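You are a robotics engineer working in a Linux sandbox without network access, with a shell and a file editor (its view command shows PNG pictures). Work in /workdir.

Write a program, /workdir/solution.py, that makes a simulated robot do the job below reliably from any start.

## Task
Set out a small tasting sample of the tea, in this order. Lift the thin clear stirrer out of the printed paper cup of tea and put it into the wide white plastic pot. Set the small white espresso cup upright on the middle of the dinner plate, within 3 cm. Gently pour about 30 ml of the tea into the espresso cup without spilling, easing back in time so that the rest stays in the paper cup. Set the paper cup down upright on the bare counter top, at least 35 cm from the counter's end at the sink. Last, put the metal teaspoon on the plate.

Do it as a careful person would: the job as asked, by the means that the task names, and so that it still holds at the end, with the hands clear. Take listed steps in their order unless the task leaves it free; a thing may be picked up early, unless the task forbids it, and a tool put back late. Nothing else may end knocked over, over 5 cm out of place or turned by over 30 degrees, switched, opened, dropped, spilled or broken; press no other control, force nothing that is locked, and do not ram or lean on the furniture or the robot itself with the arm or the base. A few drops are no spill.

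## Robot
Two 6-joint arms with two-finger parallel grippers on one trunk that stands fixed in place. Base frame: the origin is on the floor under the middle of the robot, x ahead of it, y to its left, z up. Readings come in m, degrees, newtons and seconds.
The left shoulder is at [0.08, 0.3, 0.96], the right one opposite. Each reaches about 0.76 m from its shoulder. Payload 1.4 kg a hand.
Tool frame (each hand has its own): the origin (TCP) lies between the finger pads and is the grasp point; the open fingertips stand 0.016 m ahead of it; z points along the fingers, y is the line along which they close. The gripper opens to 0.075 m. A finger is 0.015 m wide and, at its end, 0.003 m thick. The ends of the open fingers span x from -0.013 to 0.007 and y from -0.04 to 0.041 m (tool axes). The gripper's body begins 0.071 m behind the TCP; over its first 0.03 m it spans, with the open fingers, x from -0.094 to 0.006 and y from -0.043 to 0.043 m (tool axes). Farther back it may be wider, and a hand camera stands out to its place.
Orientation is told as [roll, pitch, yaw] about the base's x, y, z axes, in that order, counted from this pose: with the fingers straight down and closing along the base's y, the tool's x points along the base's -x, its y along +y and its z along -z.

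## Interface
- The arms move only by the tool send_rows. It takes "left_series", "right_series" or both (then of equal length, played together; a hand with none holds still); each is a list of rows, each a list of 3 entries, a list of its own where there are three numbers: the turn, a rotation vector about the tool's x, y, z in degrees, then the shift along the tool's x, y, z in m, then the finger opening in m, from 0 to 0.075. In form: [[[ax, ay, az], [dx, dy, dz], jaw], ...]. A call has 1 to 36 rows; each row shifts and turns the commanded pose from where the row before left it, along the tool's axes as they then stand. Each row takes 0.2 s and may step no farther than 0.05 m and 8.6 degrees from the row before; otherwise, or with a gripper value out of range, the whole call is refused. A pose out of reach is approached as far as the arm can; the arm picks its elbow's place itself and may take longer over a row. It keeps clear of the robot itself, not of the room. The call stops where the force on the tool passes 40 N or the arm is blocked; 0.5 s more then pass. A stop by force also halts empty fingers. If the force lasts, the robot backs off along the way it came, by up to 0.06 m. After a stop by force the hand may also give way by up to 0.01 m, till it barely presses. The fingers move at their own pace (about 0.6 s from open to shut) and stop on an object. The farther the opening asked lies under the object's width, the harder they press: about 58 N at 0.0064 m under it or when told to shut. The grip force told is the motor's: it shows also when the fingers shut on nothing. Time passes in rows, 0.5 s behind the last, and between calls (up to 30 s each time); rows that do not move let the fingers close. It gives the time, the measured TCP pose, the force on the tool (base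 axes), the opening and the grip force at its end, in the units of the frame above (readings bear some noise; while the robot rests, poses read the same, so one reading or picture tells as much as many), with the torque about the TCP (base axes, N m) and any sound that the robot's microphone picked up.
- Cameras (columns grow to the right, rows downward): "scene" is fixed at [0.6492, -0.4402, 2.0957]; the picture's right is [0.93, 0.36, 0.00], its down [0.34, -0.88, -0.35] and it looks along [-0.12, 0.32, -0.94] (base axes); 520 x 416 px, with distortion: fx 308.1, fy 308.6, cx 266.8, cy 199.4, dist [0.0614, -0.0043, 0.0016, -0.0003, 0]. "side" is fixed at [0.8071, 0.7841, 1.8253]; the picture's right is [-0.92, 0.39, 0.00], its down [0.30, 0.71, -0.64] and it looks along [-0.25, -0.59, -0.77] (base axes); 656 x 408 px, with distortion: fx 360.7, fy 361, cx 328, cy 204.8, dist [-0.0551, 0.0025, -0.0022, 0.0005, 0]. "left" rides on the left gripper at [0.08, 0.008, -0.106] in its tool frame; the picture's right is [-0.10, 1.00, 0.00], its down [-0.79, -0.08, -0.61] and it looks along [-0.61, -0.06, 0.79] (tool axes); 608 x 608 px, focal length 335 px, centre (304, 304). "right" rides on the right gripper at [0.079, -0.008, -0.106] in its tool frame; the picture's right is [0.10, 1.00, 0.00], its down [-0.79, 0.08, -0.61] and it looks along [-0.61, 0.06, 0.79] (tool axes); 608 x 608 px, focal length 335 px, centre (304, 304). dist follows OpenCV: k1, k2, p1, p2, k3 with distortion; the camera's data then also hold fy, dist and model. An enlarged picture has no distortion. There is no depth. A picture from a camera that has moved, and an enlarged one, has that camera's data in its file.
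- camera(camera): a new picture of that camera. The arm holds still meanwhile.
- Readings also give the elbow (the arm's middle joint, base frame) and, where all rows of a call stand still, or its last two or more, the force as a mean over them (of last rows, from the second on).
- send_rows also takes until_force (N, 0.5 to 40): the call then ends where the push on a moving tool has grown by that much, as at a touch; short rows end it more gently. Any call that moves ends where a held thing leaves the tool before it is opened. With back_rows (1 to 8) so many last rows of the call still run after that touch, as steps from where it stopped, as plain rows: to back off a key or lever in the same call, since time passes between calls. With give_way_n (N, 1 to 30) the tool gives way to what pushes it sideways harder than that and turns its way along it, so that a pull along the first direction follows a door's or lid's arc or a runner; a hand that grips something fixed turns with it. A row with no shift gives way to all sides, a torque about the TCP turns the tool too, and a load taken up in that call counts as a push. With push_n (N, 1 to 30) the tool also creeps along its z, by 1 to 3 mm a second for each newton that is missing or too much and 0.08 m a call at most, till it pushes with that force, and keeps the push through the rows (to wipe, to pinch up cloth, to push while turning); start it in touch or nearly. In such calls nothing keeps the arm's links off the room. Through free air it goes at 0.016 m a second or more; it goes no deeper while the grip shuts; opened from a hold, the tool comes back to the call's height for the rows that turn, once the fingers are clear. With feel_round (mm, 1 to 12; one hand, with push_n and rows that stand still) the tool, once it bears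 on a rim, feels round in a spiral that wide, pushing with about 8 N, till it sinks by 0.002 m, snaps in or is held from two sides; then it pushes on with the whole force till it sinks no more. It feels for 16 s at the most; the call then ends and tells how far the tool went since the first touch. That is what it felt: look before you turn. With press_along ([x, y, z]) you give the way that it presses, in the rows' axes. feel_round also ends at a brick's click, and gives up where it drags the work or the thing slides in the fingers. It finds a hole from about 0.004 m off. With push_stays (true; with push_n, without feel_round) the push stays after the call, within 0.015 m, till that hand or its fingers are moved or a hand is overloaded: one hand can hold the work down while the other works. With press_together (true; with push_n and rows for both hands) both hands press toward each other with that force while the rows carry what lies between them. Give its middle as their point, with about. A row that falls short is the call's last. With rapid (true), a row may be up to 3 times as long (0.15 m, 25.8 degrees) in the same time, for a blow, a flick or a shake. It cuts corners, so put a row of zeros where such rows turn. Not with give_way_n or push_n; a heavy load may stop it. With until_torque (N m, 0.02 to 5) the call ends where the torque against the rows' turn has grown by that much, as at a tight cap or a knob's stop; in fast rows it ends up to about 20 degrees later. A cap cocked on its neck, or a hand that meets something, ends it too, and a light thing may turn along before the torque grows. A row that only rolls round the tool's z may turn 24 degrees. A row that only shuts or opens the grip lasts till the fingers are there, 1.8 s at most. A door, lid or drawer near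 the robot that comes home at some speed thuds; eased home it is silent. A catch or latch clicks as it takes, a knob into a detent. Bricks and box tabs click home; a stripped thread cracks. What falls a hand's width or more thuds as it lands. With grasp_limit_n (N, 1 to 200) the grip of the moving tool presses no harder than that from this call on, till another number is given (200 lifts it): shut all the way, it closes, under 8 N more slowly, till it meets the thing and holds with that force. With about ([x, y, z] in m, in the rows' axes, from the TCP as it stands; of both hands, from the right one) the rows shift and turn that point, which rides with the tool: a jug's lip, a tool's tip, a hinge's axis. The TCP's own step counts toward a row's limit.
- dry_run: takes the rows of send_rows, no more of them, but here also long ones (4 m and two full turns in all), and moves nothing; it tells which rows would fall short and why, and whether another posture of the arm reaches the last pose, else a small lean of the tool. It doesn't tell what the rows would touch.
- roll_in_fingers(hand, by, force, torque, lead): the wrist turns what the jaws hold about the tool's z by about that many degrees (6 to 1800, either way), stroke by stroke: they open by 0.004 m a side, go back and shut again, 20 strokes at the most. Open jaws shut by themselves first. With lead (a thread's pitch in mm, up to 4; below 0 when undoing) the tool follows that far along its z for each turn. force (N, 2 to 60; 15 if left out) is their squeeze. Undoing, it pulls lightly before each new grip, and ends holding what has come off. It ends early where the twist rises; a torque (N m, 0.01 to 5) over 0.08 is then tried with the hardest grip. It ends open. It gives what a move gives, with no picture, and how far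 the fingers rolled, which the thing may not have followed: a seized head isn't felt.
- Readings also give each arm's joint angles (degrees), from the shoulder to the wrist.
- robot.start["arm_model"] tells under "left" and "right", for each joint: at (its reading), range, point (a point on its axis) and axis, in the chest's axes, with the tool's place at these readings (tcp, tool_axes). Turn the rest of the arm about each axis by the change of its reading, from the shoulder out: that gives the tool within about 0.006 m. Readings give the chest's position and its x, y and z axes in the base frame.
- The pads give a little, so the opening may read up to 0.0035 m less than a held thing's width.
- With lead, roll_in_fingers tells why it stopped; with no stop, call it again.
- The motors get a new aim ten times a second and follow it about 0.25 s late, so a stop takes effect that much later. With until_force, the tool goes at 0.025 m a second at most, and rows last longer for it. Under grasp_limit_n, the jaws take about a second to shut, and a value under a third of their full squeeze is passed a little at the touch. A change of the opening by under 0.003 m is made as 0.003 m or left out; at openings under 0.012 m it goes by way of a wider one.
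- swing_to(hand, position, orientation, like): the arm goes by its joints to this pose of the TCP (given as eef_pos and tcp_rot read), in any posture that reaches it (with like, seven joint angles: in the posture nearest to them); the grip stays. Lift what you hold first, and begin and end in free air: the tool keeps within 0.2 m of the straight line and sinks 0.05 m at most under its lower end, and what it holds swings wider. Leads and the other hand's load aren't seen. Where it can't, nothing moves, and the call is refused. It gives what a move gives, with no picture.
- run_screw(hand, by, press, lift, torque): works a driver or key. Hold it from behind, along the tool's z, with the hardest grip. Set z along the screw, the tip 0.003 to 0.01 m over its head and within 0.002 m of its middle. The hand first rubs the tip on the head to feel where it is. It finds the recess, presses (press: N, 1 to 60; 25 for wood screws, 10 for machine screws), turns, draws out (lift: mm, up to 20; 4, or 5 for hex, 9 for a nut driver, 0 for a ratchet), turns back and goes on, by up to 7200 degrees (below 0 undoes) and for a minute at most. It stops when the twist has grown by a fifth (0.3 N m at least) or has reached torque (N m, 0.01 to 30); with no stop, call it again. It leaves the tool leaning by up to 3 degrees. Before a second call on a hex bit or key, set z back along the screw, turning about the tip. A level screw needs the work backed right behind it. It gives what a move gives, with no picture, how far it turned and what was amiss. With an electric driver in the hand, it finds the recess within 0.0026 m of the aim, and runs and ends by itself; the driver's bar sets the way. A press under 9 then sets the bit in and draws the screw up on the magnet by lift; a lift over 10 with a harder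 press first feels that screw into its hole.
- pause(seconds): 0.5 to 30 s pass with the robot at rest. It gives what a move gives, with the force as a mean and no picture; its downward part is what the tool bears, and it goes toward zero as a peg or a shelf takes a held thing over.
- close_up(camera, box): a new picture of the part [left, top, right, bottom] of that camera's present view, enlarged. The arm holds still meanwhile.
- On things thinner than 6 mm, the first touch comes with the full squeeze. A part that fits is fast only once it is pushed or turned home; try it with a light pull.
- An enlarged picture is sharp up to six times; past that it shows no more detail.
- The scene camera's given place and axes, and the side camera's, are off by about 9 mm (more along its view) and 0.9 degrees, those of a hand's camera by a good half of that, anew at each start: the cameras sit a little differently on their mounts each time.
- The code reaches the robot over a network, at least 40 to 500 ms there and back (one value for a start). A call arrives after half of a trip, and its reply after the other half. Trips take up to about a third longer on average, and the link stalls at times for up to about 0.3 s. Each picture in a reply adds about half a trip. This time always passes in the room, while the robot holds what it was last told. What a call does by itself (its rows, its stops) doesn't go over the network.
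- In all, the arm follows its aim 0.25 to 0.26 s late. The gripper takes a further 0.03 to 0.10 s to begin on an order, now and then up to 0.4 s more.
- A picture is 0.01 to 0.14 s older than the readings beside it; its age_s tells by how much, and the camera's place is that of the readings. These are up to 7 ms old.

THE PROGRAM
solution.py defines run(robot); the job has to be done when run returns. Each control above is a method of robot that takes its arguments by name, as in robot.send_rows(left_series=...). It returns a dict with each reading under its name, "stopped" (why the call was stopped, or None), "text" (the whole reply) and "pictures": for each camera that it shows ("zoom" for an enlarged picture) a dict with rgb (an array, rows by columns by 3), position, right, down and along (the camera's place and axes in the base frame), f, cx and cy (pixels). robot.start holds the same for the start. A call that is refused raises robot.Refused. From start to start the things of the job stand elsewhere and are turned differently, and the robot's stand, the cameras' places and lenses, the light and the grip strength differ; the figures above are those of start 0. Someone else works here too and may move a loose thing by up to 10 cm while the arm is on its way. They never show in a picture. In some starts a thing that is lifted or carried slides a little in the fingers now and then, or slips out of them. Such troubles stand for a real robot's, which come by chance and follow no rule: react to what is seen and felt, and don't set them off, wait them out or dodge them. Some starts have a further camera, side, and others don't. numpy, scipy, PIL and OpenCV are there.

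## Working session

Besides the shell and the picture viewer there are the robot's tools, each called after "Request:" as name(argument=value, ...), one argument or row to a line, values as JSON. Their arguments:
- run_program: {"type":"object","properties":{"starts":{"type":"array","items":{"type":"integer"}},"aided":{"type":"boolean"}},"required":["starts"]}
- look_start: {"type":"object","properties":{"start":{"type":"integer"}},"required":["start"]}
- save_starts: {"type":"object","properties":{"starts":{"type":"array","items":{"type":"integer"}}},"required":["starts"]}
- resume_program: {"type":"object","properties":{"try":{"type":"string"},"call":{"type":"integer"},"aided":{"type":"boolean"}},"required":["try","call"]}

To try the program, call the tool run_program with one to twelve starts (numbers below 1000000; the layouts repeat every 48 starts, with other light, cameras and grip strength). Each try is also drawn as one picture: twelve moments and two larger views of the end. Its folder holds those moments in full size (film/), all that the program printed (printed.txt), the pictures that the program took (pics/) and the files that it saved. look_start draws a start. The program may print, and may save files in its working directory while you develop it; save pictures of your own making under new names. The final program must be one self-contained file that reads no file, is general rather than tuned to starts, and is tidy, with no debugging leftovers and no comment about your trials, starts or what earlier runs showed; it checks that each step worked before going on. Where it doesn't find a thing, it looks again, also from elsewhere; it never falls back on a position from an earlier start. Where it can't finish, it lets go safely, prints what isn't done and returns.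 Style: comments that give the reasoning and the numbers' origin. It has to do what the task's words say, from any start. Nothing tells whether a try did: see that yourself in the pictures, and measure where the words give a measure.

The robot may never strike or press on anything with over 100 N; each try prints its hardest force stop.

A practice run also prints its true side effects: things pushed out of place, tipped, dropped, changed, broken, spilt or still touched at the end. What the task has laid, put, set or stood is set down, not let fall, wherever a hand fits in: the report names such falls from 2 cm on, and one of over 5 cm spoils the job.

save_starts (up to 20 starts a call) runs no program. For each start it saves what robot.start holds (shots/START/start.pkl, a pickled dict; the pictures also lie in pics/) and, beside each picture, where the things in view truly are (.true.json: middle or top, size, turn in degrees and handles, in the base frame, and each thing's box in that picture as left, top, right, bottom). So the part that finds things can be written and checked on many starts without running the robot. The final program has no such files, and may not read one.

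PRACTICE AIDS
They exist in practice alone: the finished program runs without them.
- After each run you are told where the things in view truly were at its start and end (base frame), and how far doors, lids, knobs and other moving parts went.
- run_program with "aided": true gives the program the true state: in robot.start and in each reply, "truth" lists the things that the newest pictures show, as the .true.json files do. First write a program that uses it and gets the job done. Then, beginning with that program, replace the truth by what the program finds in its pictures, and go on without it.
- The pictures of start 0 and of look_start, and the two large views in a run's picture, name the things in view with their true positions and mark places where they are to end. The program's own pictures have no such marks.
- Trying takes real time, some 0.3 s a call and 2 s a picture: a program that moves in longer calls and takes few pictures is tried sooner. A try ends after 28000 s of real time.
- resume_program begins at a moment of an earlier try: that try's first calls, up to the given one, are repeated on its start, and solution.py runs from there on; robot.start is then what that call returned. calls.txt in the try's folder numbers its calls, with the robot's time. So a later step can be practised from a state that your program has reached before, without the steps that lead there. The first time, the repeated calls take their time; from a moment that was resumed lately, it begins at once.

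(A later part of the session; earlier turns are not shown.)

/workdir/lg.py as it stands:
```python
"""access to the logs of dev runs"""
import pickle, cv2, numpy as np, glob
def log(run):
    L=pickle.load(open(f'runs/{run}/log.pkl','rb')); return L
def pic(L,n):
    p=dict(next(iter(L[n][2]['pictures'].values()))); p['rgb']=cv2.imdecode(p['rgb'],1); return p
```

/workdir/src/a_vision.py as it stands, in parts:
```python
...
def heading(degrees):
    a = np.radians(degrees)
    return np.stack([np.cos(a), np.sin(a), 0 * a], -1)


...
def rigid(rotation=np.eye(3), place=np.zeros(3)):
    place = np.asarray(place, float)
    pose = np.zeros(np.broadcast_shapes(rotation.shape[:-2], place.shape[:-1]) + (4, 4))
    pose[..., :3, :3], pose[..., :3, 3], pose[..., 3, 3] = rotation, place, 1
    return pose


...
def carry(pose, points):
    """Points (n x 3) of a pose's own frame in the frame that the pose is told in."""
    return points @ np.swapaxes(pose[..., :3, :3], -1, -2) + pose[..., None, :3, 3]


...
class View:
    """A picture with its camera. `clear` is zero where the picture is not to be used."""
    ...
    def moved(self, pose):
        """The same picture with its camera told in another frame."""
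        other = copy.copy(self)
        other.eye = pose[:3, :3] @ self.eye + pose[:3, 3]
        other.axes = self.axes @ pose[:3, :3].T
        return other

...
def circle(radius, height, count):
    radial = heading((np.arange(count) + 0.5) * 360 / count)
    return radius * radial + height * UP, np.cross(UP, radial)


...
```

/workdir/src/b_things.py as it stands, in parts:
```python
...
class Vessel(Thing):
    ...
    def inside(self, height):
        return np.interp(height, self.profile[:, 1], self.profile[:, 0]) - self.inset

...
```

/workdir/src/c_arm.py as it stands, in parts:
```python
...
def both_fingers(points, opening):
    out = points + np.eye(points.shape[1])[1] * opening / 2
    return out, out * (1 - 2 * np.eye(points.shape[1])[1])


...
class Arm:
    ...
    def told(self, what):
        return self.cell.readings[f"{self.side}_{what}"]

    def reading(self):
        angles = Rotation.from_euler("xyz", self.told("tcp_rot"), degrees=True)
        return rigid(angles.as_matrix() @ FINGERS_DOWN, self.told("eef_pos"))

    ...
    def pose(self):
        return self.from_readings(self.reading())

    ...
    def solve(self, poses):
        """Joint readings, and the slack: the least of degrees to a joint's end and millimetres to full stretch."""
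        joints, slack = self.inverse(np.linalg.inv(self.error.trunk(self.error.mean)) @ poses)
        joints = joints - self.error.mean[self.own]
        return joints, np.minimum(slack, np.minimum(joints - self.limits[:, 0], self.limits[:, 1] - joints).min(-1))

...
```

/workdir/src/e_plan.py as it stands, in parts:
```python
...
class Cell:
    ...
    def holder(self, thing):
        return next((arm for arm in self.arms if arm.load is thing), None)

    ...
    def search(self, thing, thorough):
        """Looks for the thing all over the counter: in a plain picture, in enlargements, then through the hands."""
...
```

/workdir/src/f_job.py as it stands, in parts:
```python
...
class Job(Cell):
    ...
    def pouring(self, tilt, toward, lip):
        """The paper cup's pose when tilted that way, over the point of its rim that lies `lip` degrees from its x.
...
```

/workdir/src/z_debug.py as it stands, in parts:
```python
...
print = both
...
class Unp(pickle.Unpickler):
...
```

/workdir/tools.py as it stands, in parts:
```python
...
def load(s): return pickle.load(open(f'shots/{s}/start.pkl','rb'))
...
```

View /workdir/pics/m.jpg

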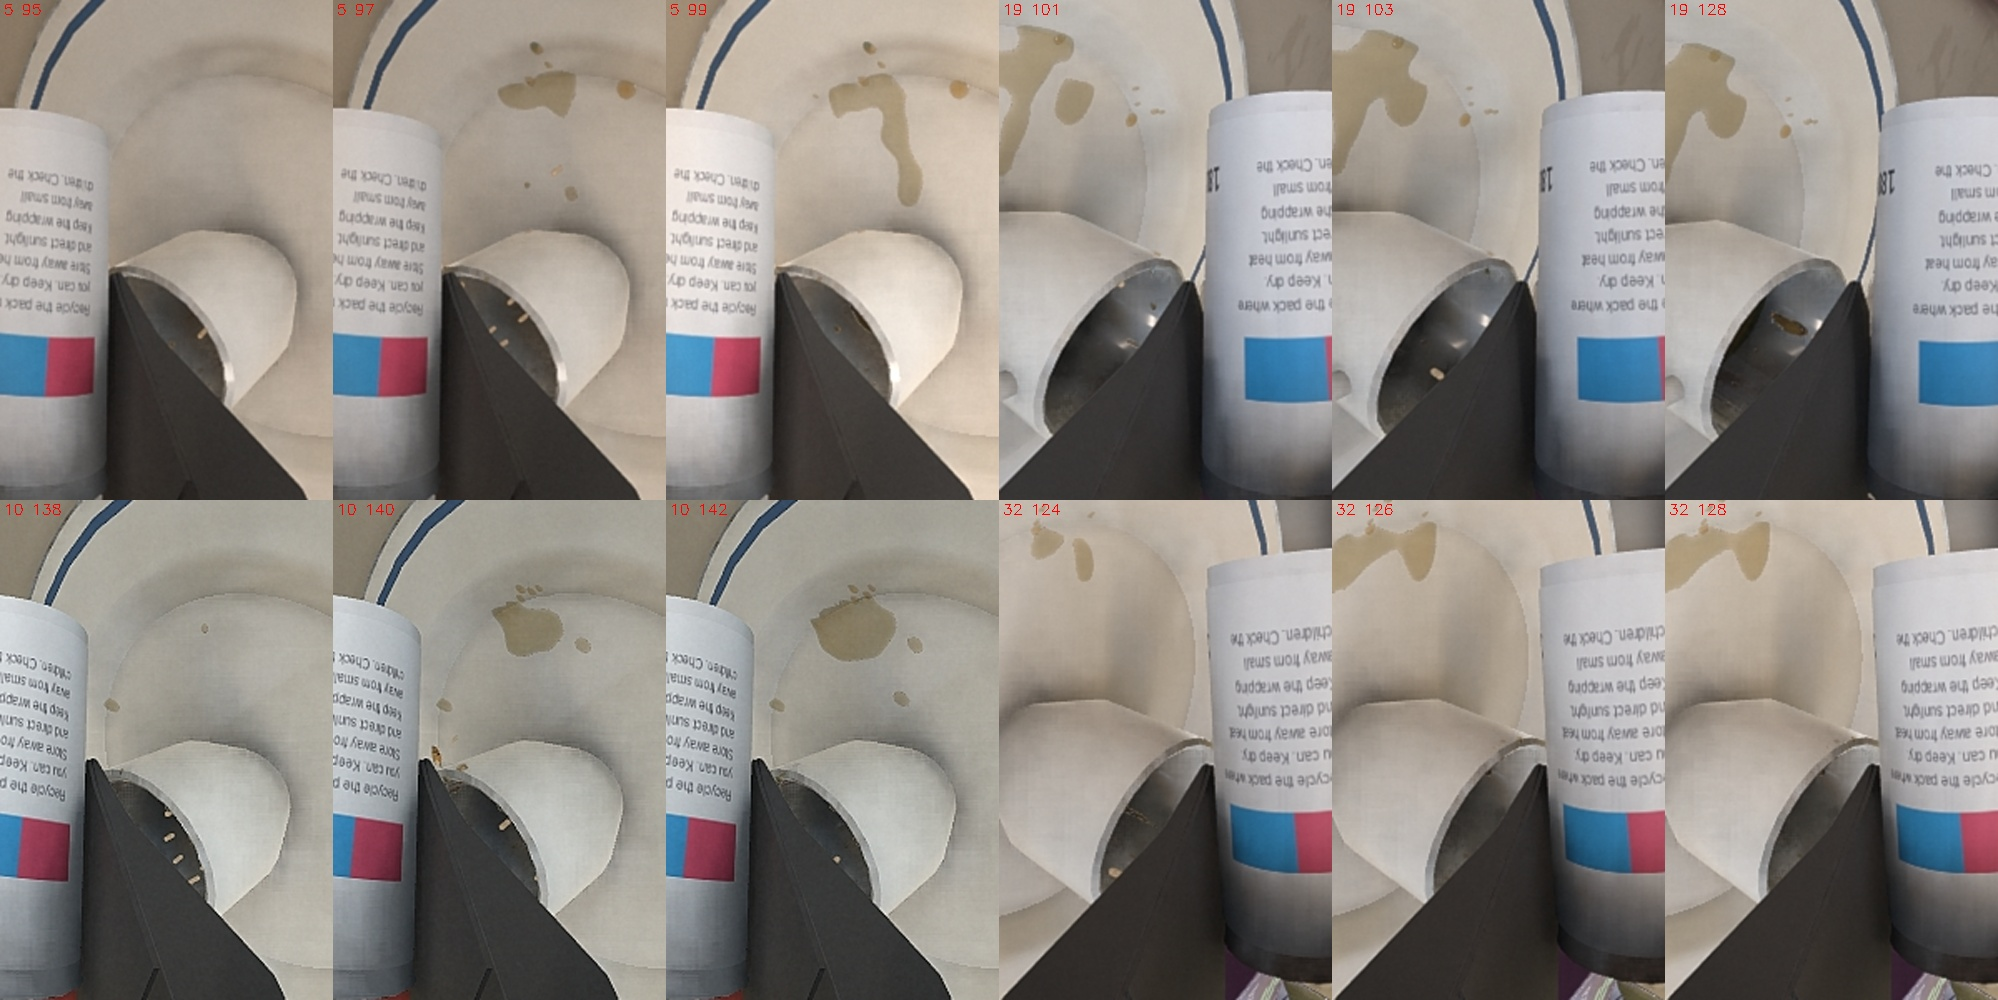

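```bash
cd /workdir && cat ex.py | head -30; cat fake.py | head -40; cat > lipos.py <<'E'
"""where the lip and the wall were against the espresso cup in the film frames"""
import sys,re,glob,numpy as np, solution as S, fake
from lg import *
for run in sys.argv[1:]:
    L=log(run); txt=open(f'runs/{run}/trace.txt').read()
    fr=[(int(m[1]),np.array(m[2].split(),float)) for m in re.finditer(r'(\d+) film (.*)',txt)]
    tw=float(re.search(r'pour \[(.*)\]',txt)[1].split()[3])
    states=sorted(glob.glob(f'runs/{run}/state_*.pkl'))
    for k,(n,v) in enumerate(fr):
        if k%7 not in (0,4,5): continue
        if k%7==0:
            j=S.Unp(open(next(s for s in states if int(s[-7:-4])>n),'rb')).load(); arm=j.holder(j.cup)
        j.readings=L[n][3]
        view=S.View(pic(L,n)).moved(np.linalg.inv(arm.reading())).moved(arm.mount)
        T=S.rigid(v[3:12].reshape(3,3).T,v[:3])@np.linalg.inv(S.rigid(view.axes.T,view.eye))
        C=T@arm.grip; E=v[12:15]+j.espresso.height*S.UP
        rim=S.carry(C,S.circle(j.cup.radius,j.cup.height,360)[0]); lip=rim[rim[:,2].argmin()]-E
        ring=S.circle(j.espresso.radius,0,120)[0]+E
        loc=S.carry(np.linalg.inv(C),ring); wall=(np.hypot(loc[:,0],loc[:,1])-j.cup.inside(loc[:,2])-j.cup.inset).min()
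        B=np.vstack([*S.both_fingers(S.FINGER_BALLS,arm.told('gripper_width')),S.BODY_BALLS]); P=S.carry(T,B[:,:3])
        fing=(np.linalg.norm(P[:,None]-ring,axis=-1)-B[:,3:]).min()
        print(run if k==0 else ' '*len(run),n,'tilt %.1f past %.1f side %.1f height %.1f wall gap %.1f finger gap %.1f'%(v[-1],1e3*lip@S.heading(tw),1e3*lip@S.heading(tw+90),1e3*lip[2],1e3*wall,1e3*fing))
E
python lipos.py 021_start{13,14,15,4,10,19,32,5,6,8,11,17}
```

```text
"""all 'examine' events of dev runs, as (run, n, name, share, pose, View)"""
import glob,re,numpy as np
from lg import *
import solution as S
def events(pattern,names):
    for f in sorted(glob.glob(f'runs/{pattern}/trace.txt')):
        run=f.split('/')[1]; L=None; corr=None
        for l in open(f):
            m=re.match(r'\s+(\d+) examine ([a-z ]+) ([\d.]+) \[(.*)\] (\S+)',l)
            if not m: continue
            L=L or log(run); n=int(m[1]); pose=S.rigid(S.about(2,float(m[5])),np.array(m[4].split(),float))
            if L[n][0]!='close_up': continue
            if corr is None:
                o=S.Overhead.__new__(S.Overhead); o.correction=None
                k=[k for k in range(n) if L[k][0]=='close_up'][-1]
                o.close_up=lambda *a,k=k:S.View(pic(L,k)); o.gauge(S.Plate(),pose); corr=o.correction
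            if m[2] in names and L[n][1]['camera']=='scene': yield run,n,m[2],float(m[3]),pose,S.View(pic(L,n)).moved(corr)
def draw(view,outline,zoom=1):
    im=cv2.resize(view.rgb[:,:,::-1].astype(np.uint8),None,fx=zoom,fy=zoom,interpolation=cv2.INTER_CUBIC)
    for u in (view.project(outline[0])+.5)*zoom-.5: cv2.circle(im,(int(u[0]*16),int(u[1]*16)),12,(0,255,0),-1,cv2.LINE_AA,4)
    return im
"""kinematic stand-in for the robot: catches exceptions and infeasible poses without pictures"""
import numpy as np, copy
from tools import *
class Fake:
    class Refused(Exception): pass
    def __init__(s,start):
        s.start=load(start); s.r={k:v for k,v in s.start.items() if k!='pictures'}; s.r['text']=''; s.rows=0; s.calls=0
    def send_rows(s,**kw):
        for h in ('left','right'):
            if h+'_series' not in kw: continue
            p,R=pose(s.r,h); rows=kw[h+'_series']; assert 1<=len(rows)<=36
            for a,d,j in rows:
                if np.linalg.norm(a)>8.6 or np.linalg.norm(d)>.05 or not 0<=j<=.075: raise s.Refused(str((a,d,j)))
                p=p+R@d; R=R@Rot.from_rotvec(a,degrees=True).as_matrix()
            s.r=dict(s.r); s.r[h+'_eef_pos']=p.round(5).tolist(); s.r[h+'_tcp_rot']=Rot.from_matrix(R@R0).as_euler('xyz',degrees=True).round(3).tolist(); s.r[h+'_gripper_width']=j
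        s.r['time_s']+=.2*len(rows)+.8; s.calls+=1
        return s.r
    def pause(s,seconds): return s.r
    def camera(s,camera): return {'pictures':{camera:s.start['pictures'][camera]},'stopped':None,'text':''}
    def close_up(s,camera,box): return {'pictures':{'zoom':s.start['pictures'][camera]},'stopped':None,'text':''}
021_start13 94 tilt 61.1 past 12.0 side 1.6 height 35.3 wall gap 17.3 finger gap 18.6
            102 tilt 48.3 past 13.6 side -0.2 height 33.0 wall gap 2.3 finger gap 6.5
            104 tilt 25.7 past -16.3 side -0.3 height 48.6 wall gap 14.4 finger gap 16.6
            119 tilt 64.1 past 11.6 side 2.0 height 34.1 wall gap 19.0 finger gap 21.7
            127 tilt 53.1 past 14.4 side 0.3 height 32.0 wall gap 5.6 finger gap 10.5
            129 tilt 25.8 past -16.1 side -0.2 height 48.1 wall gap 14.1 finger gap 18.1
021_start14 97 tilt 61.0 past 12.5 side 2.4 height 37.6 wall gap 19.1 finger gap 18.7
            105 tilt 47.9 past 15.7 side 1.3 height 32.4 wall gap 0.2 finger gap 4.5
            107 tilt 25.5 past -14.3 side 0.0 height 43.9 wall gap 9.9 finger gap 9.7
            122 tilt 65.1 past 12.9 side 1.3 height 35.0 wall gap 20.4 finger gap 18.4
            130 tilt 52.4 past 15.3 side 0.5 height 28.9 wall gap 1.8 finger gap 2.6
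            132 tilt 25.6 past -13.3 side 1.0 height 46.6 wall gap 10.8 finger gap 10.3
021_start15 95 tilt 61.5 past 14.5 side -1.4 height 34.3 wall gap 15.8 finger gap 17.8
            103 tilt 48.7 past 15.6 side -0.0 height 35.5 wall gap 3.6 finger gap 10.1
            105 tilt 25.7 past -14.7 side 1.0 height 46.8 wall gap 12.0 finger gap 14.8
            120 tilt 64.5 past 13.4 side -2.0 height 33.3 wall gap 18.0 finger gap 18.5
            128 tilt 53.4 past 15.9 side 0.6 height 31.6 wall gap 4.7 finger gap 7.2
            130 tilt 25.6 past -14.0 side 1.4 height 49.1 wall gap 12.7 finger gap 14.5
021_start4 103 tilt 61.2 past 11.5 side -1.3 height 25.5 wall gap 8.3 finger gap 6.8
           111 tilt 47.8 past 15.8 side -1.4 height 47.4 wall gap 12.4 finger gap 22.9
           113 tilt 25.5 past -15.4 side -0.9 height 53.8 wall gap 16.4 finger gap 16.3
           128 tilt 63.2 past 10.9 side -1.5 height 35.8 wall gap 20.0 finger gap 18.1
           136 tilt 53.3 past 13.3 side -2.2 height 39.7 wall gap 13.2 finger gap 16.6
           138 tilt 25.5 past -15.6 side -1.1 height 59.4 wall gap 19.6 finger gap 21.5
021_start10 113 tilt 60.9 past 11.6 side 1.7 height 37.4 wall gap 19.3 finger gap 17.7
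            121 tilt 48.2 past 13.9 side 0.4 height 33.0 wall gap 2.0 finger gap 3.0
            123 tilt 25.4 past -14.6 side -0.0 height 43.2 wall gap 9.8 finger gap 7.9
            138 tilt 62.1 past 11.9 side 2.9 height 36.9 wall gap 19.7 finger gap 20.2
            146 tilt 49.9 past 15.6 side 2.1 height 31.5 wall gap 1.5 finger gap 4.8
            148 tilt 25.8 past -15.0 side -0.1 height 44.7 wall gap 11.2 finger gap 11.9
            163 tilt 66.0 past 11.6 side 1.6 height 33.2 wall gap 19.8 finger gap 18.9
            171 tilt 51.8 past 14.9 side 0.7 height 28.9 wall gap 1.4 finger gap 4.0
            173 tilt 25.4 past -14.3 side 0.2 height 45.2 wall gap 10.7 finger gap 10.5
            188 tilt 64.4 past 11.4 side 1.6 height 33.7 wall gap 19.0 finger gap 19.5
            196 tilt 54.6 past 15.7 side 2.1 height 31.1 wall gap 5.7 finger gap 7.2
            198 tilt 25.4 past -14.5 side 0.3 height 44.9 wall gap 10.6 finger gap 13.1
            213 tilt 65.3 past 11.6 side 1.3 height 32.8 wall gap 18.8 finger gap 19.5
            221 tilt 54.9 past 15.7 side 2.5 height 35.1 wall gap 9.6 finger gap 11.4
            223 tilt 25.6 past -13.5 side 1.1 height 44.5 wall gap 9.8 finger gap 12.9
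021_start19 101 tilt 61.0 past 11.3 side -0.2 height 35.8 wall gap 17.8 finger gap 14.4
            109 tilt 48.3 past 14.5 side -0.3 height 31.2 wall gap 0.2 finger gap 6.2
            111 tilt 25.9 past -15.4 side 1.8 height 43.7 wall gap 11.0 finger gap 7.1
            126 tilt 65.8 past 12.6 side -0.8 height 35.2 wall gap 21.3 finger gap 17.6
            134 tilt 52.6 past 15.8 side -1.0 height 27.5 wall gap 0.5 finger gap 4.3
            136 tilt 25.8 past -15.7 side 2.6 height 44.1 wall gap 11.4 finger gap 7.8
021_start32 99 tilt 60.8 past 10.7 side -0.7 height 29.9 wall gap 12.5 finger gap 14.7
            107 tilt 47.6 past 11.9 side -0.5 height 28.2 wall gap -1.5 finger gap 6.1
            109 tilt 25.8 past -16.7 side 0.3 height 54.1 wall gap 17.8 finger gap 21.8
            124 tilt 64.6 past 9.8 side -0.6 height 27.3 wall gap 13.5 finger gap 14.6
            132 tilt 51.8 past 13.3 side -0.5 height 27.3 wall gap 0.8 finger gap 7.8
            134 tilt 25.4 past -15.9 side 1.2 height 55.2 wall gap 17.5 finger gap 22.2
021_start5 95 tilt 60.8 past 11.9 side 1.8 height 37.0 wall gap 18.6 finger gap 18.1
           103 tilt 47.9 past 14.4 side 0.8 height 32.9 wall gap 1.3 finger gap 3.5
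           105 tilt 25.5 past -15.6 side -0.8 height 46.6 wall gap 12.5 finger gap 12.0
           120 tilt 65.0 past 11.7 side 0.9 height 36.1 wall gap 21.7 finger gap 18.6
           128 tilt 51.4 past 14.8 side -0.1 height 31.3 wall gap 3.1 finger gap 3.4
           130 tilt 25.7 past -15.7 side -0.7 height 47.8 wall gap 13.5 finger gap 10.9
           145 tilt 65.6 past 11.6 side 1.3 height 33.5 wall gap 19.7 finger gap 17.5
           153 tilt 55.2 past 14.6 side -0.0 height 27.5 wall gap 3.5 finger gap 3.2
           155 tilt 25.8 past -16.0 side -1.2 height 47.1 wall gap 13.4 finger gap 11.5
021_start6 101 tilt 61.1 past 11.2 side 1.7 height 35.5 wall gap 17.8 finger gap 16.1
           109 tilt 48.4 past 15.2 side 1.3 height 30.3 wall gap -0.8 finger gap 4.5
           111 tilt 25.6 past -15.0 side -0.5 height 44.0 wall gap 10.7 finger gap 9.5
           125 tilt 64.5 past 11.5 side 1.2 height 33.6 wall gap 18.9 finger gap 16.5
           133 tilt 53.0 past 14.6 side -0.0 height 29.1 wall gap 2.9 finger gap 4.4
           135 tilt 25.5 past -14.9 side -0.7 height 44.2 wall gap 10.7 finger gap 9.3
021_start8 94 tilt 61.0 past 11.6 side 1.7 height 38.5 wall gap 20.4 finger gap 19.5
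           102 tilt 47.8 past 14.4 side 1.0 height 35.6 wall gap 3.5 finger gap 6.3
           104 tilt 25.5 past -15.0 side 0.4 height 45.4 wall gap 11.4 finger gap 10.8
           119 tilt 63.2 past 12.0 side 1.4 height 35.4 wall gap 19.3 finger gap 18.4
           127 tilt 53.7 past 14.5 side 1.0 height 30.8 wall gap 5.1 finger gap 5.7
           129 tilt 25.5 past -15.4 side -0.4 height 45.1 wall gap 11.6 finger gap 10.7
021_start11 93 tilt 61.0 past 12.7 side 0.9 height 36.4 wall gap 17.9 finger gap 18.0
            101 tilt 48.2 past 13.1 side -0.5 height 41.4 wall gap 9.4 finger gap 13.3
            103 tilt 26.0 past -16.2 side -0.4 height 49.0 wall gap 14.9 finger gap 15.8
            118 tilt 64.3 past 13.2 side 0.6 height 33.7 wall gap 18.3 finger gap 15.7
            126 tilt 52.8 past 14.1 side -0.3 height 36.5 wall gap 9.4 finger gap 10.7
            128 tilt 25.9 past -16.0 side -2.4 height 50.6 wall gap 15.4 finger gap 13.7
021_start17 114 tilt 60.5 past 11.8 side 3.3 height 35.4 wall gap 17.0 finger gap 18.2
            122 tilt 47.9 past 14.1 side 2.2 height 36.8 wall gap 4.7 finger gap 9.3
            124 tilt 26.1 past -16.3 side 0.6 height 45.5 wall gap 13.1 finger gap 14.2
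            139 tilt 64.9 past 12.4 side 3.0 height 33.3 wall gap 18.7 finger gap 18.7
            147 tilt 51.9 past 12.8 side 1.7 height 34.3 wall gap 7.2 finger gap 9.6
            149 tilt 25.9 past -17.5 side -0.9 height 48.0 wall gap 15.2 finger gap 16.0
```

```bash
cd /workdir && sed -n 140,250p src/b_things.py; cat src/d_survey.py
```

```text
    def grasps(self):
        """From the side, with the fingers flat enough to leave the front of the rim free to pour.
        The flatter grasp is higher up, for the camera under the hand. Its x then points ahead."""
        azimuth, pitch = combinations(np.arange(0, 360, 7.5), [25, 30])
        own = rigid(pointing(0.0, pitch), [-0.006, 0, 0] + np.interp(pitch, [25, 30], [0.057, 0.052])[:, None] * UP)
        return rigid(about(2, azimuth), self.place) @ own, np.linalg.inv(own), 0.3 * (pitch < 30)


class EspressoCup(Vessel):
    """Its handle, 7 mm thick, lies along its own x and reaches 51 mm from the axis."""
    name, wall, inset = "espresso cup", 0.0034, 0.0039
    profile = np.array([(0.0176, 0), (0.0278, 0.0204), (0.0308, 0.0556)])
    handle = polyline(np.array([[0.033, 0, 0.0455], [0.042, 0, 0.0465], [0.0475, 0, 0.039],
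                                [0.0455, 0, 0.027], [0.037, 0, 0.02]]), [6, 5, 4, 3])
    widths, approach, glide = (0.052, 0.064), (0.045, 0.035), 0.015

    def grasps(self):
        """Round its body, with the handle between the fingers or well ahead of their tips."""
        azimuth, pitch = combinations(np.r_[-48:49:6, 156:205:6], [28, 32, 37, 43, 50])
        height = np.interp(pitch, [28, 37], [0.048, 0.04])
        own = rigid(pointing(azimuth, pitch), height[:, None] * UP - 0.004 * heading(azimuth))
        near_finger = np.where(azimuth < 90, azimuth / 48, (azimuth - 180) / 24)
        return self.pose @ own, np.linalg.inv(own), 0.3 * near_finger ** 4 + 0.1 * ((pitch - 38) / 10) ** 2

    def posts(self):
        return super().posts() + [(*(self.place + out * self.pose[:3, 0])[:2], 0.005, self.place[2] + 0.05)
                                  for out in (0.036, 0.046)]


class Plate(Thing):
    name, radius, height = "dinner plate", 0.12, 0.024
    floor = 0.005   # height of its flat middle
    hull = circle(radius, 0.02, 24)[0]

    def outline(self, eye):
        """Its edge and both sides of the blue line."""
        return join([circle(0.1197, 0.0201, 120), circle(0.1113, 0.0195, 70), circle(0.1073, 0.0191, 70)])

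    def surface(self, points, radius=0.0):
        """How high it stands within `radius` of these points: flat out to 72 mm, then a raised border."""
        out = np.linalg.norm((points - self.place)[..., :2], axis=-1)
        out = np.clip(self.radius, out - radius, out + radius)
        return COUNTER + np.interp(out, [0.072, 0.088, 0.12, 0.125], [self.floor, 0.017, 0.023, 0])

    def posts(self):
        return []


class Spoon(Thing):
    """140 mm long with its bowl toward its own x; the handle arches up to the neck."""
    name, radius, turns = "teaspoon", 0.02, np.arange(0, 360, 6.0)
    side = np.array([[-0.07, 0.002, 0.003], [-0.066, 0.0045, 0.003], [-0.045, 0.0045, 0.002],
                     [-0.02, 0.0037, 0.007], [0.0, 0.003, 0.011], [0.022, 0.0023, 0.013]])
    bowl = heading(np.arange(-160, 161, 20.0)) @ [[0.0225, 0, -0.002], [0, 0.0145, 0], [0, 0, 0]] + [0.0475, 0, 0.0095]
    hull = np.vstack([side, side * [1, -1, 1], bowl[::2], [[0.0475, 0, 0.0]]])
    opening, parting, widths, approach, glide = 0.034, 0.022, (0.001, 0.012), (0.01, 0.04), 0.01
    likely, sure = 0.38, 0.5   # it mirrors the counter, so stretches of its edge fade

    def sign(self):
        return [join([polyline(self.side * [1, y, 1], [1, 10, 12, 10, 10]) for y in (1, -1)]),
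                polyline(self.bowl, [3] * 16)]

    def outline(self, eye):
        return join(self.sign())

    def examine(self, view, guess):
        """Straight edges abound, so handle and bowl are judged apart and both have to agree.
        On the plate's border it lies rolled."""
        parts, field, tries = self.sign(), edge_field(view, 1.0), []
        rolls = [0, -16, 16, -32, 32] if guess[2, 3] > COUNTER else [0]
        for angle, roll in zip(*combinations(np.arange(-8, 9, 2), rolls)):
            turned = guess @ rigid(about(2, angle) @ about(0, roll))
            match = np.prod([np.maximum(edge_match(view, field, placed(part, turned), NEARBY), 0) for part in parts], 0)
            tries.append((np.sqrt(match.max()), shifted(turned, NEARBY[match.argmax()])))
        likeness, near = max(tries, key=lambda t: t[0])

        def pose_at(x):
            return rigid(about(2, x[2]) @ near[:3, :3], near[:3, 3] + [x[0], x[1], 0])

        pose = pose_at(fit(view, lambda x: placed(join(parts), pose_at(x)), np.zeros(3), [0.003, 0.003, 2], (3, 2, 2)).x)
        return likeness, rigid(about(2, bearing(pose[:3, 0])), pose[:3, 3])

    def grasps(self):
        """Near its balance, from either end, with the fingertips down on the counter. Fingers that
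        come askew turn it into line as they shut, so its grip is the same as without."""
        end, along, askew, pitch = combinations([0, 180], [-0.004, -0.02], [-30, -15, 0, 15, 30], [40, 45, 52, 60, 70, 80])
        pinch, axes = along[:, None] * [1, 0, 0], pointing(end, pitch)
        own = rigid(axes, -axes @ FINGERTIP - 0.003 * heading(end))
        return (self.pose @ rigid(about(2, askew), pinch) @ own, np.linalg.inv(shifted(own, pinch)),
                0.1 * ((pitch - 60) / 20) ** 2 + 0.6 * (askew / 30) ** 2 + 0.3 * (along < -0.01))


class Stirrer(Thing):
    """A strip 115 x 6 x 2 mm. Its origin is its foot, its z runs along it, its y lies level."""
    name, length = "stirrer", 0.115
    hull = np.linspace(0, length, 13)[:, None] * UP
    opening, parting, squeeze, approach = 0.07, 0.025, 15, (0.05, 0.03)
    vessel = None     # what it stands in

    def grasps(self):
        """By its top, over the cup's mouth, about the way that it leans. Fingers that come askew
        meet over its foot and sweep its top along the rim, so that the foot does not shove the cup."""
        askew, pitch = combinations(np.arange(-45, 46, 7.5), [20, 28, 35, 45])
        azimuth, slant = bearing(self.pose[:3, 2]) + askew, tilt_of(self.pose)
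        sweep = self.length * np.sin(np.radians(slant)) * np.sin(np.radians(askew))
        excess = sweep - np.clip(sweep, -0.022, 0.022)   # the open fingers have to pass it with 13 mm to spare
        held = rigid(about(2, azimuth) @ about(1, slant), self.place - excess[:, None] * heading(azimuth + 90))
        pinch = held[:, :3, 3] + (self.length - 0.003) * held[:, :3, 2] - 0.004 * heading(azimuth)
        tools = rigid(pointing(azimuth, pitch), pinch)
        return tools, np.linalg.inv(tools) @ held, 0.8 * (askew / 45) ** 2 + 0.2 * ((pitch - 35) / 15) ** 2


# ---------------------------------------------------------------------------- the survey

def peaks(chart, thing, count):
    """The poses at which the thing's sign best fits a view from straight above."""
    field, parts = edge_field(chart, 1.0), thing.sign()
    level = COUNTER + parts[0][0][:, 2].mean()
    best, best_turn = np.full(field.shape[:2], -1.0), np.zeros(field.shape[:2])
    for angle in thing.turns:
        below_eye, score = rigid(about(2, angle), [*chart.eye[:2], COUNTER]), 1.0
        for part in parts:
            px, normal = pixel_normals(chart, placed(part, below_eye))
            px = (px - chart.centre).round().astype(int)
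            half = np.abs(px).max()
            stencil = np.zeros((2 * half + 1, 2 * half + 1, 2), np.float32)
            np.add.at(stencil, (px[:, 1] + half, px[:, 0] + half), doubled(normal) / len(px))
            match = sum(cv2.filter2D(field[..., k], -1, stencil[..., k], borderType=cv2.BORDER_CONSTANT) for k in (0, 1))
            score = score * np.maximum(match, 0) ** (1 / len(parts))
        best_turn[score > best] = angle
        best = np.maximum(best, score)
    found = []
    for _ in range(count):
        row, column = np.unravel_index(best.argmax(), best.shape)
        x, y, _ = chart.on_level(np.array([column, row]), level)
        found.append((best[row, column], rigid(about(2, best_turn[row, column]), [x, y, COUNTER])))
        cv2.circle(best, (int(column), int(row)), int(0.03 * chart.focal[0] / (chart.eye[2] - level)), -1.0, -1)
    return found


def from_above(views, low, high, pixel):
    """Merges pictures from one eye into a view straight down on a rectangle of the counter."""
    eye = views[0].eye
    x, y = np.meshgrid(np.arange(high[0], low[0], -pixel), np.arange(high[1], low[1], -pixel), indexing="ij")
    ground = np.dstack([x, y, np.full_like(x, COUNTER)])
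    colour, weight = 0, 1e-9
    for view in views:
        px = view.project(ground)
        # Each picture fades out toward its border, so that no seam passes for an edge.
        fade = np.clip(np.minimum(px, view.size - 1 - px).min(-1), 0, 30) * (sample(view.clear, px) + 1e-6)
        colour, weight = colour + sample(view.rgb, px) * fade[..., None], weight + fade
    chart = View({"rgb": (colour / weight[..., None]).astype(np.float32), "position": eye, "right": [0, -1, 0],
                  "down": [-1, 0, 0], "along": -UP, "f": (eye[2] - COUNTER) / pixel,
                  "cx": (high[1] - eye[1]) / pixel + 0.5, "cy": (high[0] - eye[0]) / pixel + 0.5})
    chart.clear = cv2.erode((weight > 0.5).astype(np.float32), np.ones((7, 7)))
    chart.ground = ground
    return chart


def counter_edges(chart, plate):
    """The x of the counter's front edge and the y of its end at the sink."""
    xs, ys = chart.ground[:, 0, 0], chart.ground[0, :, 1]
    # The end is the first dark gap to the right of the plate; a median along it passes over the things.
    rows = np.abs(xs - plate.place[0] + 0.08) < 0.2
    light = np.ma.median(np.ma.array(chart.lab[rows, :, 0], mask=chart.clear[rows] < 1), axis=0).filled(0)
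    beside = ys < plate.place[1] - plate.radius - 0.01
    dark = beside & (light < 0.62 * np.median(light[beside][:40]))
    end = ys[dark.argmax() if dark.any() else -1]
    # The front is the first long straight edge between the plate and the robot.
    columns = (ys > end + 0.03) & (ys < end + 0.75)
    crosswise = -edge_field(chart, 1.2)[:, columns, 0]
    crosswise = cv2.dilate(crosswise, np.ones((3, 1))).sum(1) / (chart.clear[:, columns].sum(1) + 20)
    line = (xs < plate.place[0] - plate.radius - 0.01) & (crosswise > 0.45)
    return xs[line.argmax() if line.any() else -1], end


def bare_room(chart, front, end):
    """For each point of the chart, the radius of plain steel-grey counter around it."""
    lab = cv2.GaussianBlur(chart.lab, (0, 0), 1.2)
    slope = np.sqrt(sum((cv2.Sobel(lab, -1, dx, 1 - dx, scale=1 / 8) ** 2).sum(2) for dx in (0, 1)))
    x, y = chart.ground[..., 0], chart.ground[..., 1]
    on_top = (x > front) & (y > end) & (chart.clear > 0)
    grey = np.median(lab[on_top & (x < front + 0.3) & (y < end + 0.7)], axis=0)
    # Stains and glare change by under 2 Lab units a pixel, the edges of things by more.
    plain = on_top & (slope < 2) & (np.linalg.norm((lab - grey)[..., 1:], axis=-1) < 10)
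    room = cv2.distanceTransform(np.pad(plain, 1).astype(np.uint8), cv2.DIST_L2, 5)[1:-1, 1:-1] * (x[0, 0] - x[1, 0])
    # Plain patches on other things are cut off from the largest one, which is the counter.
    _, patch = cv2.connectedComponents((room > 0.01).astype(np.uint8))
    return room * (patch == np.bincount(patch[patch > 0], minlength=2).argmax())


def tea_level(view, vessel):
    """Height of the tea's edge on the inner wall, or None if the vessel shows no tea."""
    levels = np.arange(vessel.floor + 0.001, vessel.height - 0.008, 0.0002)[:, None, None]
    out = heading(np.arange(0, 360, 3.0))
    edge = vessel.place + vessel.inside(levels) * out + levels * UP
    shows = vessel.shows(edge, view.eye) * sample(view.clear, view.project(edge))
    tea, wet, dry, wall = ((sample(view.lab, view.project(edge + side * out)) * shows[..., None]).sum(1)
                           / (shows.sum(1)[:, None] + 10) + 1e-6 for side in (-0.005, -0.0008, 0.0008, 0.002))
    # Shade darkens the wall too, but only tea is redder than it: by 0.25 or more in a / L, shade by 0.04.
    darkening = (dry - wet)[:, 0] * (tea[:, 1] / tea[:, 0] - wall[:, 1] / wall[:, 0] > 0.1)
    return levels[darkening.argmax()].item() if darkening.max() > 4 else None


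def leaning_stirrer(view, vessel):
    """The likeliest pose of a stirrer with its foot on the vessel's floor and its shaft on the
    rim, and over how many millimetres the picture bears that out."""
    field, lengths = edge_field(view, 0.8), np.arange(0.012, Stirrer.length + 0.012, 0.003)
    pixel = np.linalg.norm(vessel.place - view.eye) / view.focal[0]

    def weigh(lean, askew, back):
        foot = vessel.place + 0.006 * UP - (back * (vessel.inside(0.006) - 0.003))[:, None] * heading(lean + askew)
        axis = unit(vessel.place + vessel.height * UP + (vessel.inside(vessel.height) - 0.003) * heading(lean) - foot)
        points = foot[:, None] + lengths[:, None] * axis[:, None]
        px = view.project(points)
        step = (px[:, -1:] - px[:, :1]) / (len(lengths) - 1)
        normal = unit(step[..., ::-1] * [1, -1])
        # It looks 2 to 6 mm wide as it is twisted, and both its edges have to show. Past its top they have to end.
        weight = vessel.shows(points, view.eye) * np.where(lengths < Stirrer.length, 1, -0.5)
        evidence = -np.inf
        for half in np.array([0.0011, 0.0017, 0.0024, 0.0031]) / pixel:
            edges = np.minimum(*((sample(field, px + side * normal) * doubled(normal)).sum(-1) for side in (half, -half)))
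            evidence = np.maximum(evidence, ((np.maximum(edges, 0) - 0.15) * weight).sum(1))
        evidence = evidence * np.linalg.norm(step[:, 0], axis=1) * pixel * 1000
        slant = np.degrees(np.arccos(axis[:, 2]))
        # Mostly it slides right across; that settles what one picture leaves open.
        return evidence - 2 * (1 - back) - 2 * (askew / 30) ** 2, foot, bearing(axis), slant

    coarse = np.array(combinations(np.arange(0, 360, 1.5), np.arange(-48, 49, 4), [1, 0.6, 0.2, -0.3]))
    likely = coarse[:, np.argsort(-weigh(*coarse)[0])[:40]]
    nudges = np.array(combinations([-0.5, 0, 0.5], [-1.4, 0, 1.4], [-0.13, 0, 0.1]))
    evidence, foot, lean, slant = weigh(*(likely[:, :, None] + nudges[:, None]).reshape(3, -1))
    best = evidence.argmax()
    return rigid(about(2, lean[best]) @ about(1, slant[best]), foot[best]), evidence[best]


def handle_bearing(view, cup):
    """Which way the espresso cup's handle points."""
    angles = np.arange(0, 360, 2.0)
    handles = band(placed(cup.handle, rigid(about(2, angles), cup.place)), 0.0033, view.eye)
    rim = carry(cup.pose, circle(cup.radius, cup.height, 24)[0])
    return angles[agreement(view, edge_field(view.without(rim, rim=1), 0.8), handles).mean(1).argmax()]


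class Overhead:
    """The scene camera. What it shows is the map; each arm finds its own place in that map."""

    def __init__(self, cell):
        self.cell = cell
        self.lens = View(cell.robot.start["pictures"]["scene"])
        self.correction = None   # of its given place, once gauged

    def prepared(self, picture):
        view = View(picture) if self.correction is None else View(picture).moved(self.correction)
        for arm in self.cell.arms:
            for *middle, radius in arm.balls(arm.pose, arm.jaw, arm.grip):
                size = view.focal[0] * (radius + 0.004) / np.linalg.norm(middle - view.eye)
                cv2.circle(view.clear, view.project(np.array(middle)).round().astype(int).tolist(), int(size), 0, -1)
        return view

    def enlarge(self, middle, zoom):
        reply = self.cell.call("close_up", camera="scene", box=self.lens.box(middle, zoom))
        return self.prepared(reply["pictures"]["zoom"])

    def close_up(self, place, across=0.2):
        """The sharpest picture that shows this much around the place, down to the shapes' own 0.6 mm a pixel."""
        span = self.lens.focal[0] * max(across, 0.0006 * self.lens.size[1]) / np.linalg.norm(place - self.lens.eye)
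        return self.enlarge(self.lens.project(place), min(6.0, self.lens.size[1] / span))

    def chart(self):
        """All that the arms can reach, from one plain picture."""
        view = self.prepared(self.cell.call("camera", camera="scene")["pictures"]["scene"])
        return from_above([view], (0.15, -1.0), (1.0, 0.8), 0.0025)

    def fine_chart(self, low, high, pixel=0.0011):
        """A rectangle of the counter, pieced together from as many enlargements as it takes."""
        ground = np.stack(combinations(*np.linspace(low, high, 25).T, [COUNTER]), 1)
        px = self.lens.project(ground)
        px = px[((px > 0) & (px < self.lens.size)).all(1)]
        zoom = np.clip((self.lens.eye[2] - COUNTER) / self.lens.focal[0] / pixel, 1, 6)
        counts = np.ceil(np.ptp(px, axis=0) / (0.9 * self.lens.size / zoom))
        cell_size = np.ptp(px, axis=0) / counts + 1e-6
        tiles = np.unique((px - px.min(0)) // cell_size, axis=0)
        return from_above([self.enlarge(px.min(0) + (t + 0.5) * cell_size, zoom) for t in tiles], low, high, pixel)

    def gauge(self, plate, guess):
        """The camera's given height is off by up to 3 cm; the size of the plate, if it is at the guess, tells."""
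        view = self.close_up(guess[:3, 3], 0.3)
        points, along = plate.edges(view.eye, guess)
        ray = (guess[:3, 3] - view.eye) / (guess[:3, 3] - view.eye)[2]
        moves = np.array([[1, 0, 0], [0, 1, 0], ray])
        tries = np.stack(combinations(*[np.arange(-8, 9) * 0.0015] * 2, np.arange(-5, 6) * 0.01), 1)
        start = tries[edge_match(view, edge_field(view, 1.2), (points, along), tries @ moves).argmax()]
        x, found, *_ = fit(view, lambda x: (points + x @ moves, along), start, [0.01, 0.01, 0.03], (3, 2, 2))
        if found.mean() > 0.7:
            self.correction = rigid(place=-x[2] * ray)
```

```bash
cd /workdir && sed -n 92,110p runs/021_start5/calls.txt | cut -c1-400; ls runs/021_start5 | grep -v dbg | head -30; python - <<'E'
from lg import *
L=log('021_start5')
print(L[94][2]['text'])
E
```

```text
92 124.0 s camera
93 129.5 s send_rows
94 129.5 s camera
95 134.2 s send_rows
96 134.3 s camera
97 135.4 s pause
98 135.5 s camera
99 136.6 s pause
100 136.6 s camera
101 137.7 s pause
102 137.8 s camera
103 140.4 s send_rows
104 140.5 s camera
105 142.9 s send_rows
106 142.9 s camera
107 145.5 s send_rows
108 145.6 s camera
109 147.9 s send_rows
110 148.0 s close_up
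calls.txt
chart_018.png
chart_201.png
film
film.png
log.pkl
pics
printed.txt
solution.py
state_021.pkl
state_049.pkl
state_076.pkl
state_115.pkl
state_140.pkl
state_165.pkl
state_180.pkl
state_204.pkl
state_224.pkl
state_245.pkl
state_273.pkl
trace.txt
time_s: 134.2
left_eef_pos: [0.1727, 0.61, 1.0799]
left_tcp_rot: [0.2, -24.6, 70.0]
left_contact_force: [0.3, 0.0, -0.1]
left_ft_torque: [0.0, -0.01, 0.01]
left_gripper_width: 0.0751
left_gripper_force: 0.0
left_joint angles: [-69.9, 3.3, 0.0, 78.8, 73.3, 90.2, 0.0]
left_elbow: [0.072, 0.3332, 1.224]
right_eef_pos: [0.6605, -0.193, 0.959]
right_tcp_rot: [-50.3, -11.8, 69.5]
right_contact_force: [-1.9, -1.3, -0.2]
right_ft_torque: [0.07, 0.05, -0.01]
right_gripper_width: 0.0571
right_gripper_force: 11.5
right_joint angles: [19.4, 46.6, 0.0, 61.5, 24.7, 113.1, -54.8]
right_elbow: [0.26, -0.2301, 1.1409]
right joints allow a turn about the tool's z of: [170.0, -60.0]
chest position: [-0.0, 0.0, 0.9602]
chest axes: [[1.0, 0.0, 0.0], [0.0, 1.0, 0.0], [0.0, 0.0, 1.0]]
```

```bash
cd /workdir && cat > t.py <<'E'
import sys,re,glob,numpy as np, solution as S
from lg import *
np.set_printoptions(precision=1,suppress=True,linewidth=200)
for run in sys.argv[1:]:
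    L=log(run); txt=open(f'runs/{run}/trace.txt').read()
    fr=[(int(m[1]),np.array(m[2].split(),float)) for m in re.finditer(r'(\d+) film (.*)',txt)]
    po=[np.array(m.split(),float) for m in re.findall(r'pour \[(.*)\]',txt)]; ti=[np.array(m.split(),float) for m in re.findall(r'tilt \[(.*)\]',txt)]
    states=sorted(glob.glob(f'runs/{run}/state_*.pkl'))
    for k,(n,v) in enumerate(fr[:7]):
        if k%7 not in (0,4,5,6): continue
        if k%7==0:
            j=S.Unp(open(next(s for s in states if int(s[-7:-4])>n),'rb')).load(); arm=j.holder(j.cup)
        j.readings=L[n][3]; j.espresso.pose[:3,3]=v[12:15]
        view=S.View(pic(L,n)).moved(np.linalg.inv(arm.reading())).moved(arm.mount)
        T=S.rigid(v[3:12].reshape(3,3).T,v[:3])@np.linalg.inv(S.rigid(view.axes.T,view.eye))
        p=po[k//7]; tilt={0:ti[k//7][2],4:p[1]-10,5:25,6:0}[k%7]
        G=j.pouring(tilt,p[3],p[4])@np.linalg.inv(arm.grip)
        q=arm.solve(G)[0]; dq=arm.solve(G)[0]-arm.solve(j.pouring(tilt+(-3 if k%7==0 else 3),p[3],p[4])@np.linalg.inv(arm.grip))[0]
        print(run if k==0 else ' '*len(run),'%2.0f'%tilt,'q',q,'moving',dq,'cmd-actual',q-arm.solve(T)[0],'dz %.0f'%(1e3*(T-G)[2,3]))
E
python t.py 021_start{13,15,4,19,32,5,11}
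```

```text
021_start13 62 q [ 20.2  52.4  50.2  27.7 115.9 -55.7] moving [ 0.7  0.5  0.1 -0.6  2.5 -1.8] cmd-actual [ 0.3  0.1 -0.  -0.8  0.9 -0.3] dz -2
            47 q [ 16.8  50.2  50.1  29.9 103.9 -47.2] moving [-0.7 -0.4 -0.   0.3 -2.5  1.7] cmd-actual [-0.2 -1.6 -0.  -0.2 -0.4  0.5] dz -17
            25 q [  8.2  47.2  56.1  25.   82.7 -36.2] moving [-1.2 -0.2  0.7 -0.8 -2.9  1.5] cmd-actual [-0.2 -0.9  0.2 -0.8 -0.6  0.2] dz -11
             0 q [ -0.9  48.3  60.6  15.8  60.  -21.6] moving [-1.   0.3  0.4 -1.4 -2.6  2. ] cmd-actual [-0.2  0.5  0.4 -1.6 -0.4  0.4] dz 3
021_start15 62 q [-9.  45.7 60.1 32.  66.1 51.7] moving [-0.8  0.7 -0.5  0.  -2.6  1.5] cmd-actual [ 0.  -0.1  0.2 -0.7 -0.5  0.5] dz -3
            48 q [-5.3 42.4 62.3 31.5 78.8 44.7] moving [ 0.8 -0.6  0.4 -0.2  2.7 -1.5] cmd-actual [ 0.5 -1.6  0.4 -0.6  0.6 -0.3] dz -14
            25 q [  4.1  38.3  71.   23.6 101.1  35.3] moving [ 1.3 -0.3  1.  -1.2  3.  -1.3] cmd-actual [ 0.3 -1.4  0.6 -1.2  0.4 -0.3] dz -13
             0 q [ 14.   38.9  77.6  11.3 124.8  21.6] moving [ 1.1  0.3  0.7 -1.8  2.7 -2. ] cmd-actual [ 0.4  0.2  0.2 -0.7  0.7 -0. ] dz 1
021_start4 62 q [ 13.7  62.2  42.3   8.1 110.9 -56.1] moving [ 0.5  0.2  0.9 -1.6  1.8 -2.6] cmd-actual [ 0.3 -0.5  0.  -1.4  0.6 -0.7] dz -12
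           47 q [ 11.1  61.9  37.9  15.1 102.2 -43.9] moving [-0.5 -0.  -1.   1.3 -1.9  2.5] cmd-actual [-0.3 -0.3  0.6 -1.4 -0.2  0.1] dz -3
           25 q [  4.   61.8  36.4  17.5  85.3 -27.4] moving [-1.   0.2 -0.2  0.1 -2.3  2.2] cmd-actual [-0.3 -0.2  0.1 -1.4 -0.6  0.2] dz -6
            0 q [-3.6 65.6 32.7 15.9 66.8 -8.6] moving [-0.8  0.7 -0.6 -0.4 -2.1  2.4] cmd-actual [-0.2  1.1 -1.2 -0.7 -0.5  0.4] dz 1
021_start19 62 q [ 11.4  56.4  52.6   8.3 117.3 -54.9] moving [ 0.5  0.4  0.4 -1.3  1.9 -2.6] cmd-actual [ 0.4 -0.   0.7 -1.7  1.  -0.6] dz -1
            47 q [  8.8  54.6  50.9  13.7 108.1 -43. ] moving [-0.6 -0.3 -0.4  1.  -2.   2.4] cmd-actual [-0.2 -1.6  0.1 -0.6 -0.2  0.5] dz -19
            25 q [  1.5  52.   54.6  12.9  90.6 -27.3] moving [-1.  -0.2  0.5 -0.4 -2.4  2.1] cmd-actual [-0.3 -1.7  1.1 -1.6 -0.5  0.5] dz -15
             0 q [-6.6 52.7 57.2  7.4 71.3 -9.2] moving [-0.9  0.3  0.2 -0.9 -2.2  2.3] cmd-actual [-0.3 -0.   0.4 -1.5 -0.8  0.2] dz -2
021_start32 61 q [ 13.7  52.   59.9   3.8 100.6 -58.1] moving [ 0.6  0.3  0.2 -0.6  1.8 -2.5] cmd-actual [ 0.3 -0.5  0.4 -1.2  0.3 -0.7] dz -7
            47 q [ 10.8  51.   58.8   6.2  91.8 -46.3] moving [-0.6 -0.2 -0.2  0.4 -1.8  2.4] cmd-actual [-0.1 -1.5 -0.7 -0.2 -0.6  0.2] dz -22
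            25 q [  3.7  51.3  59.9   3.1  75.8 -29.4] moving [-1.   0.2  0.1 -0.7 -2.1  2.4] cmd-actual [-0.2 -0.3  0.5 -1.5 -0.8  0.6] dz -5
             0 q [-3.6 55.2 59.9 -5.6 59.7 -7.6] moving [-0.8  0.6 -0.1 -1.4 -1.7  2.9] cmd-actual [-0.1  0.2  0.1 -1.8 -0.4  0.9] dz -3
021_start5 62 q [ 19.7  46.9  61.7  23.4 114.2 -55.5] moving [ 0.7  0.5  0.1 -0.6  2.5 -1.9] cmd-actual [ 0.4  0.2  0.5 -1.5  1.1 -0.8] dz -0
           47 q [ 16.3  44.8  61.5  25.7 102.3 -46.8] moving [-0.7 -0.4 -0.   0.3 -2.5  1.8] cmd-actual [-0.1 -1.6  0.2 -1.   0.2  0.2] dz -17
           25 q [  7.6  42.4  66.2  21.7  81.2 -35.5] moving [-1.2 -0.1  0.6 -0.7 -2.8  1.5] cmd-actual [-0.2 -1.3  0.7 -1.7 -0.1  0.3] dz -13
            0 q [ -1.6  44.1  69.7  12.9  58.6 -20.6] moving [-1.   0.4  0.4 -1.4 -2.6  2.1] cmd-actual [-0.3  0.4  0.2 -1.3 -0.7  0.1] dz 1
021_start11 62 q [ 22.5  35.   77.2  30.2 122.5 -42. ] moving [ 0.8  1.1 -1.1  0.8  2.5 -1.2] cmd-actual [ 0.3  0.2  0.1 -0.7  1.1 -0.4] dz -1
            47 q [ 18.8  29.9  82.4  26.  110.4 -36.1] moving [-0.8 -1.   1.  -0.9 -2.5  1.3] cmd-actual [ 0.  -1.3  0.8 -1.2  0.3  0.3] dz -9
            25 q [  8.8  22.6  95.7  13.1  88.6 -28. ] moving [-1.4 -0.7  1.6 -1.8 -3.   1.2] cmd-actual [-0.2 -1.1  0.4 -1.  -0.3  0.4] dz -10
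             0 q [ -2.5  21.  107.   -4.5  64.8 -14.8] moving [-1.3  0.2  1.2 -2.4 -2.7  2. ] cmd-actual [-0.2 -0.4  0.6 -1.4 -0.6  0.4] dz -4
```

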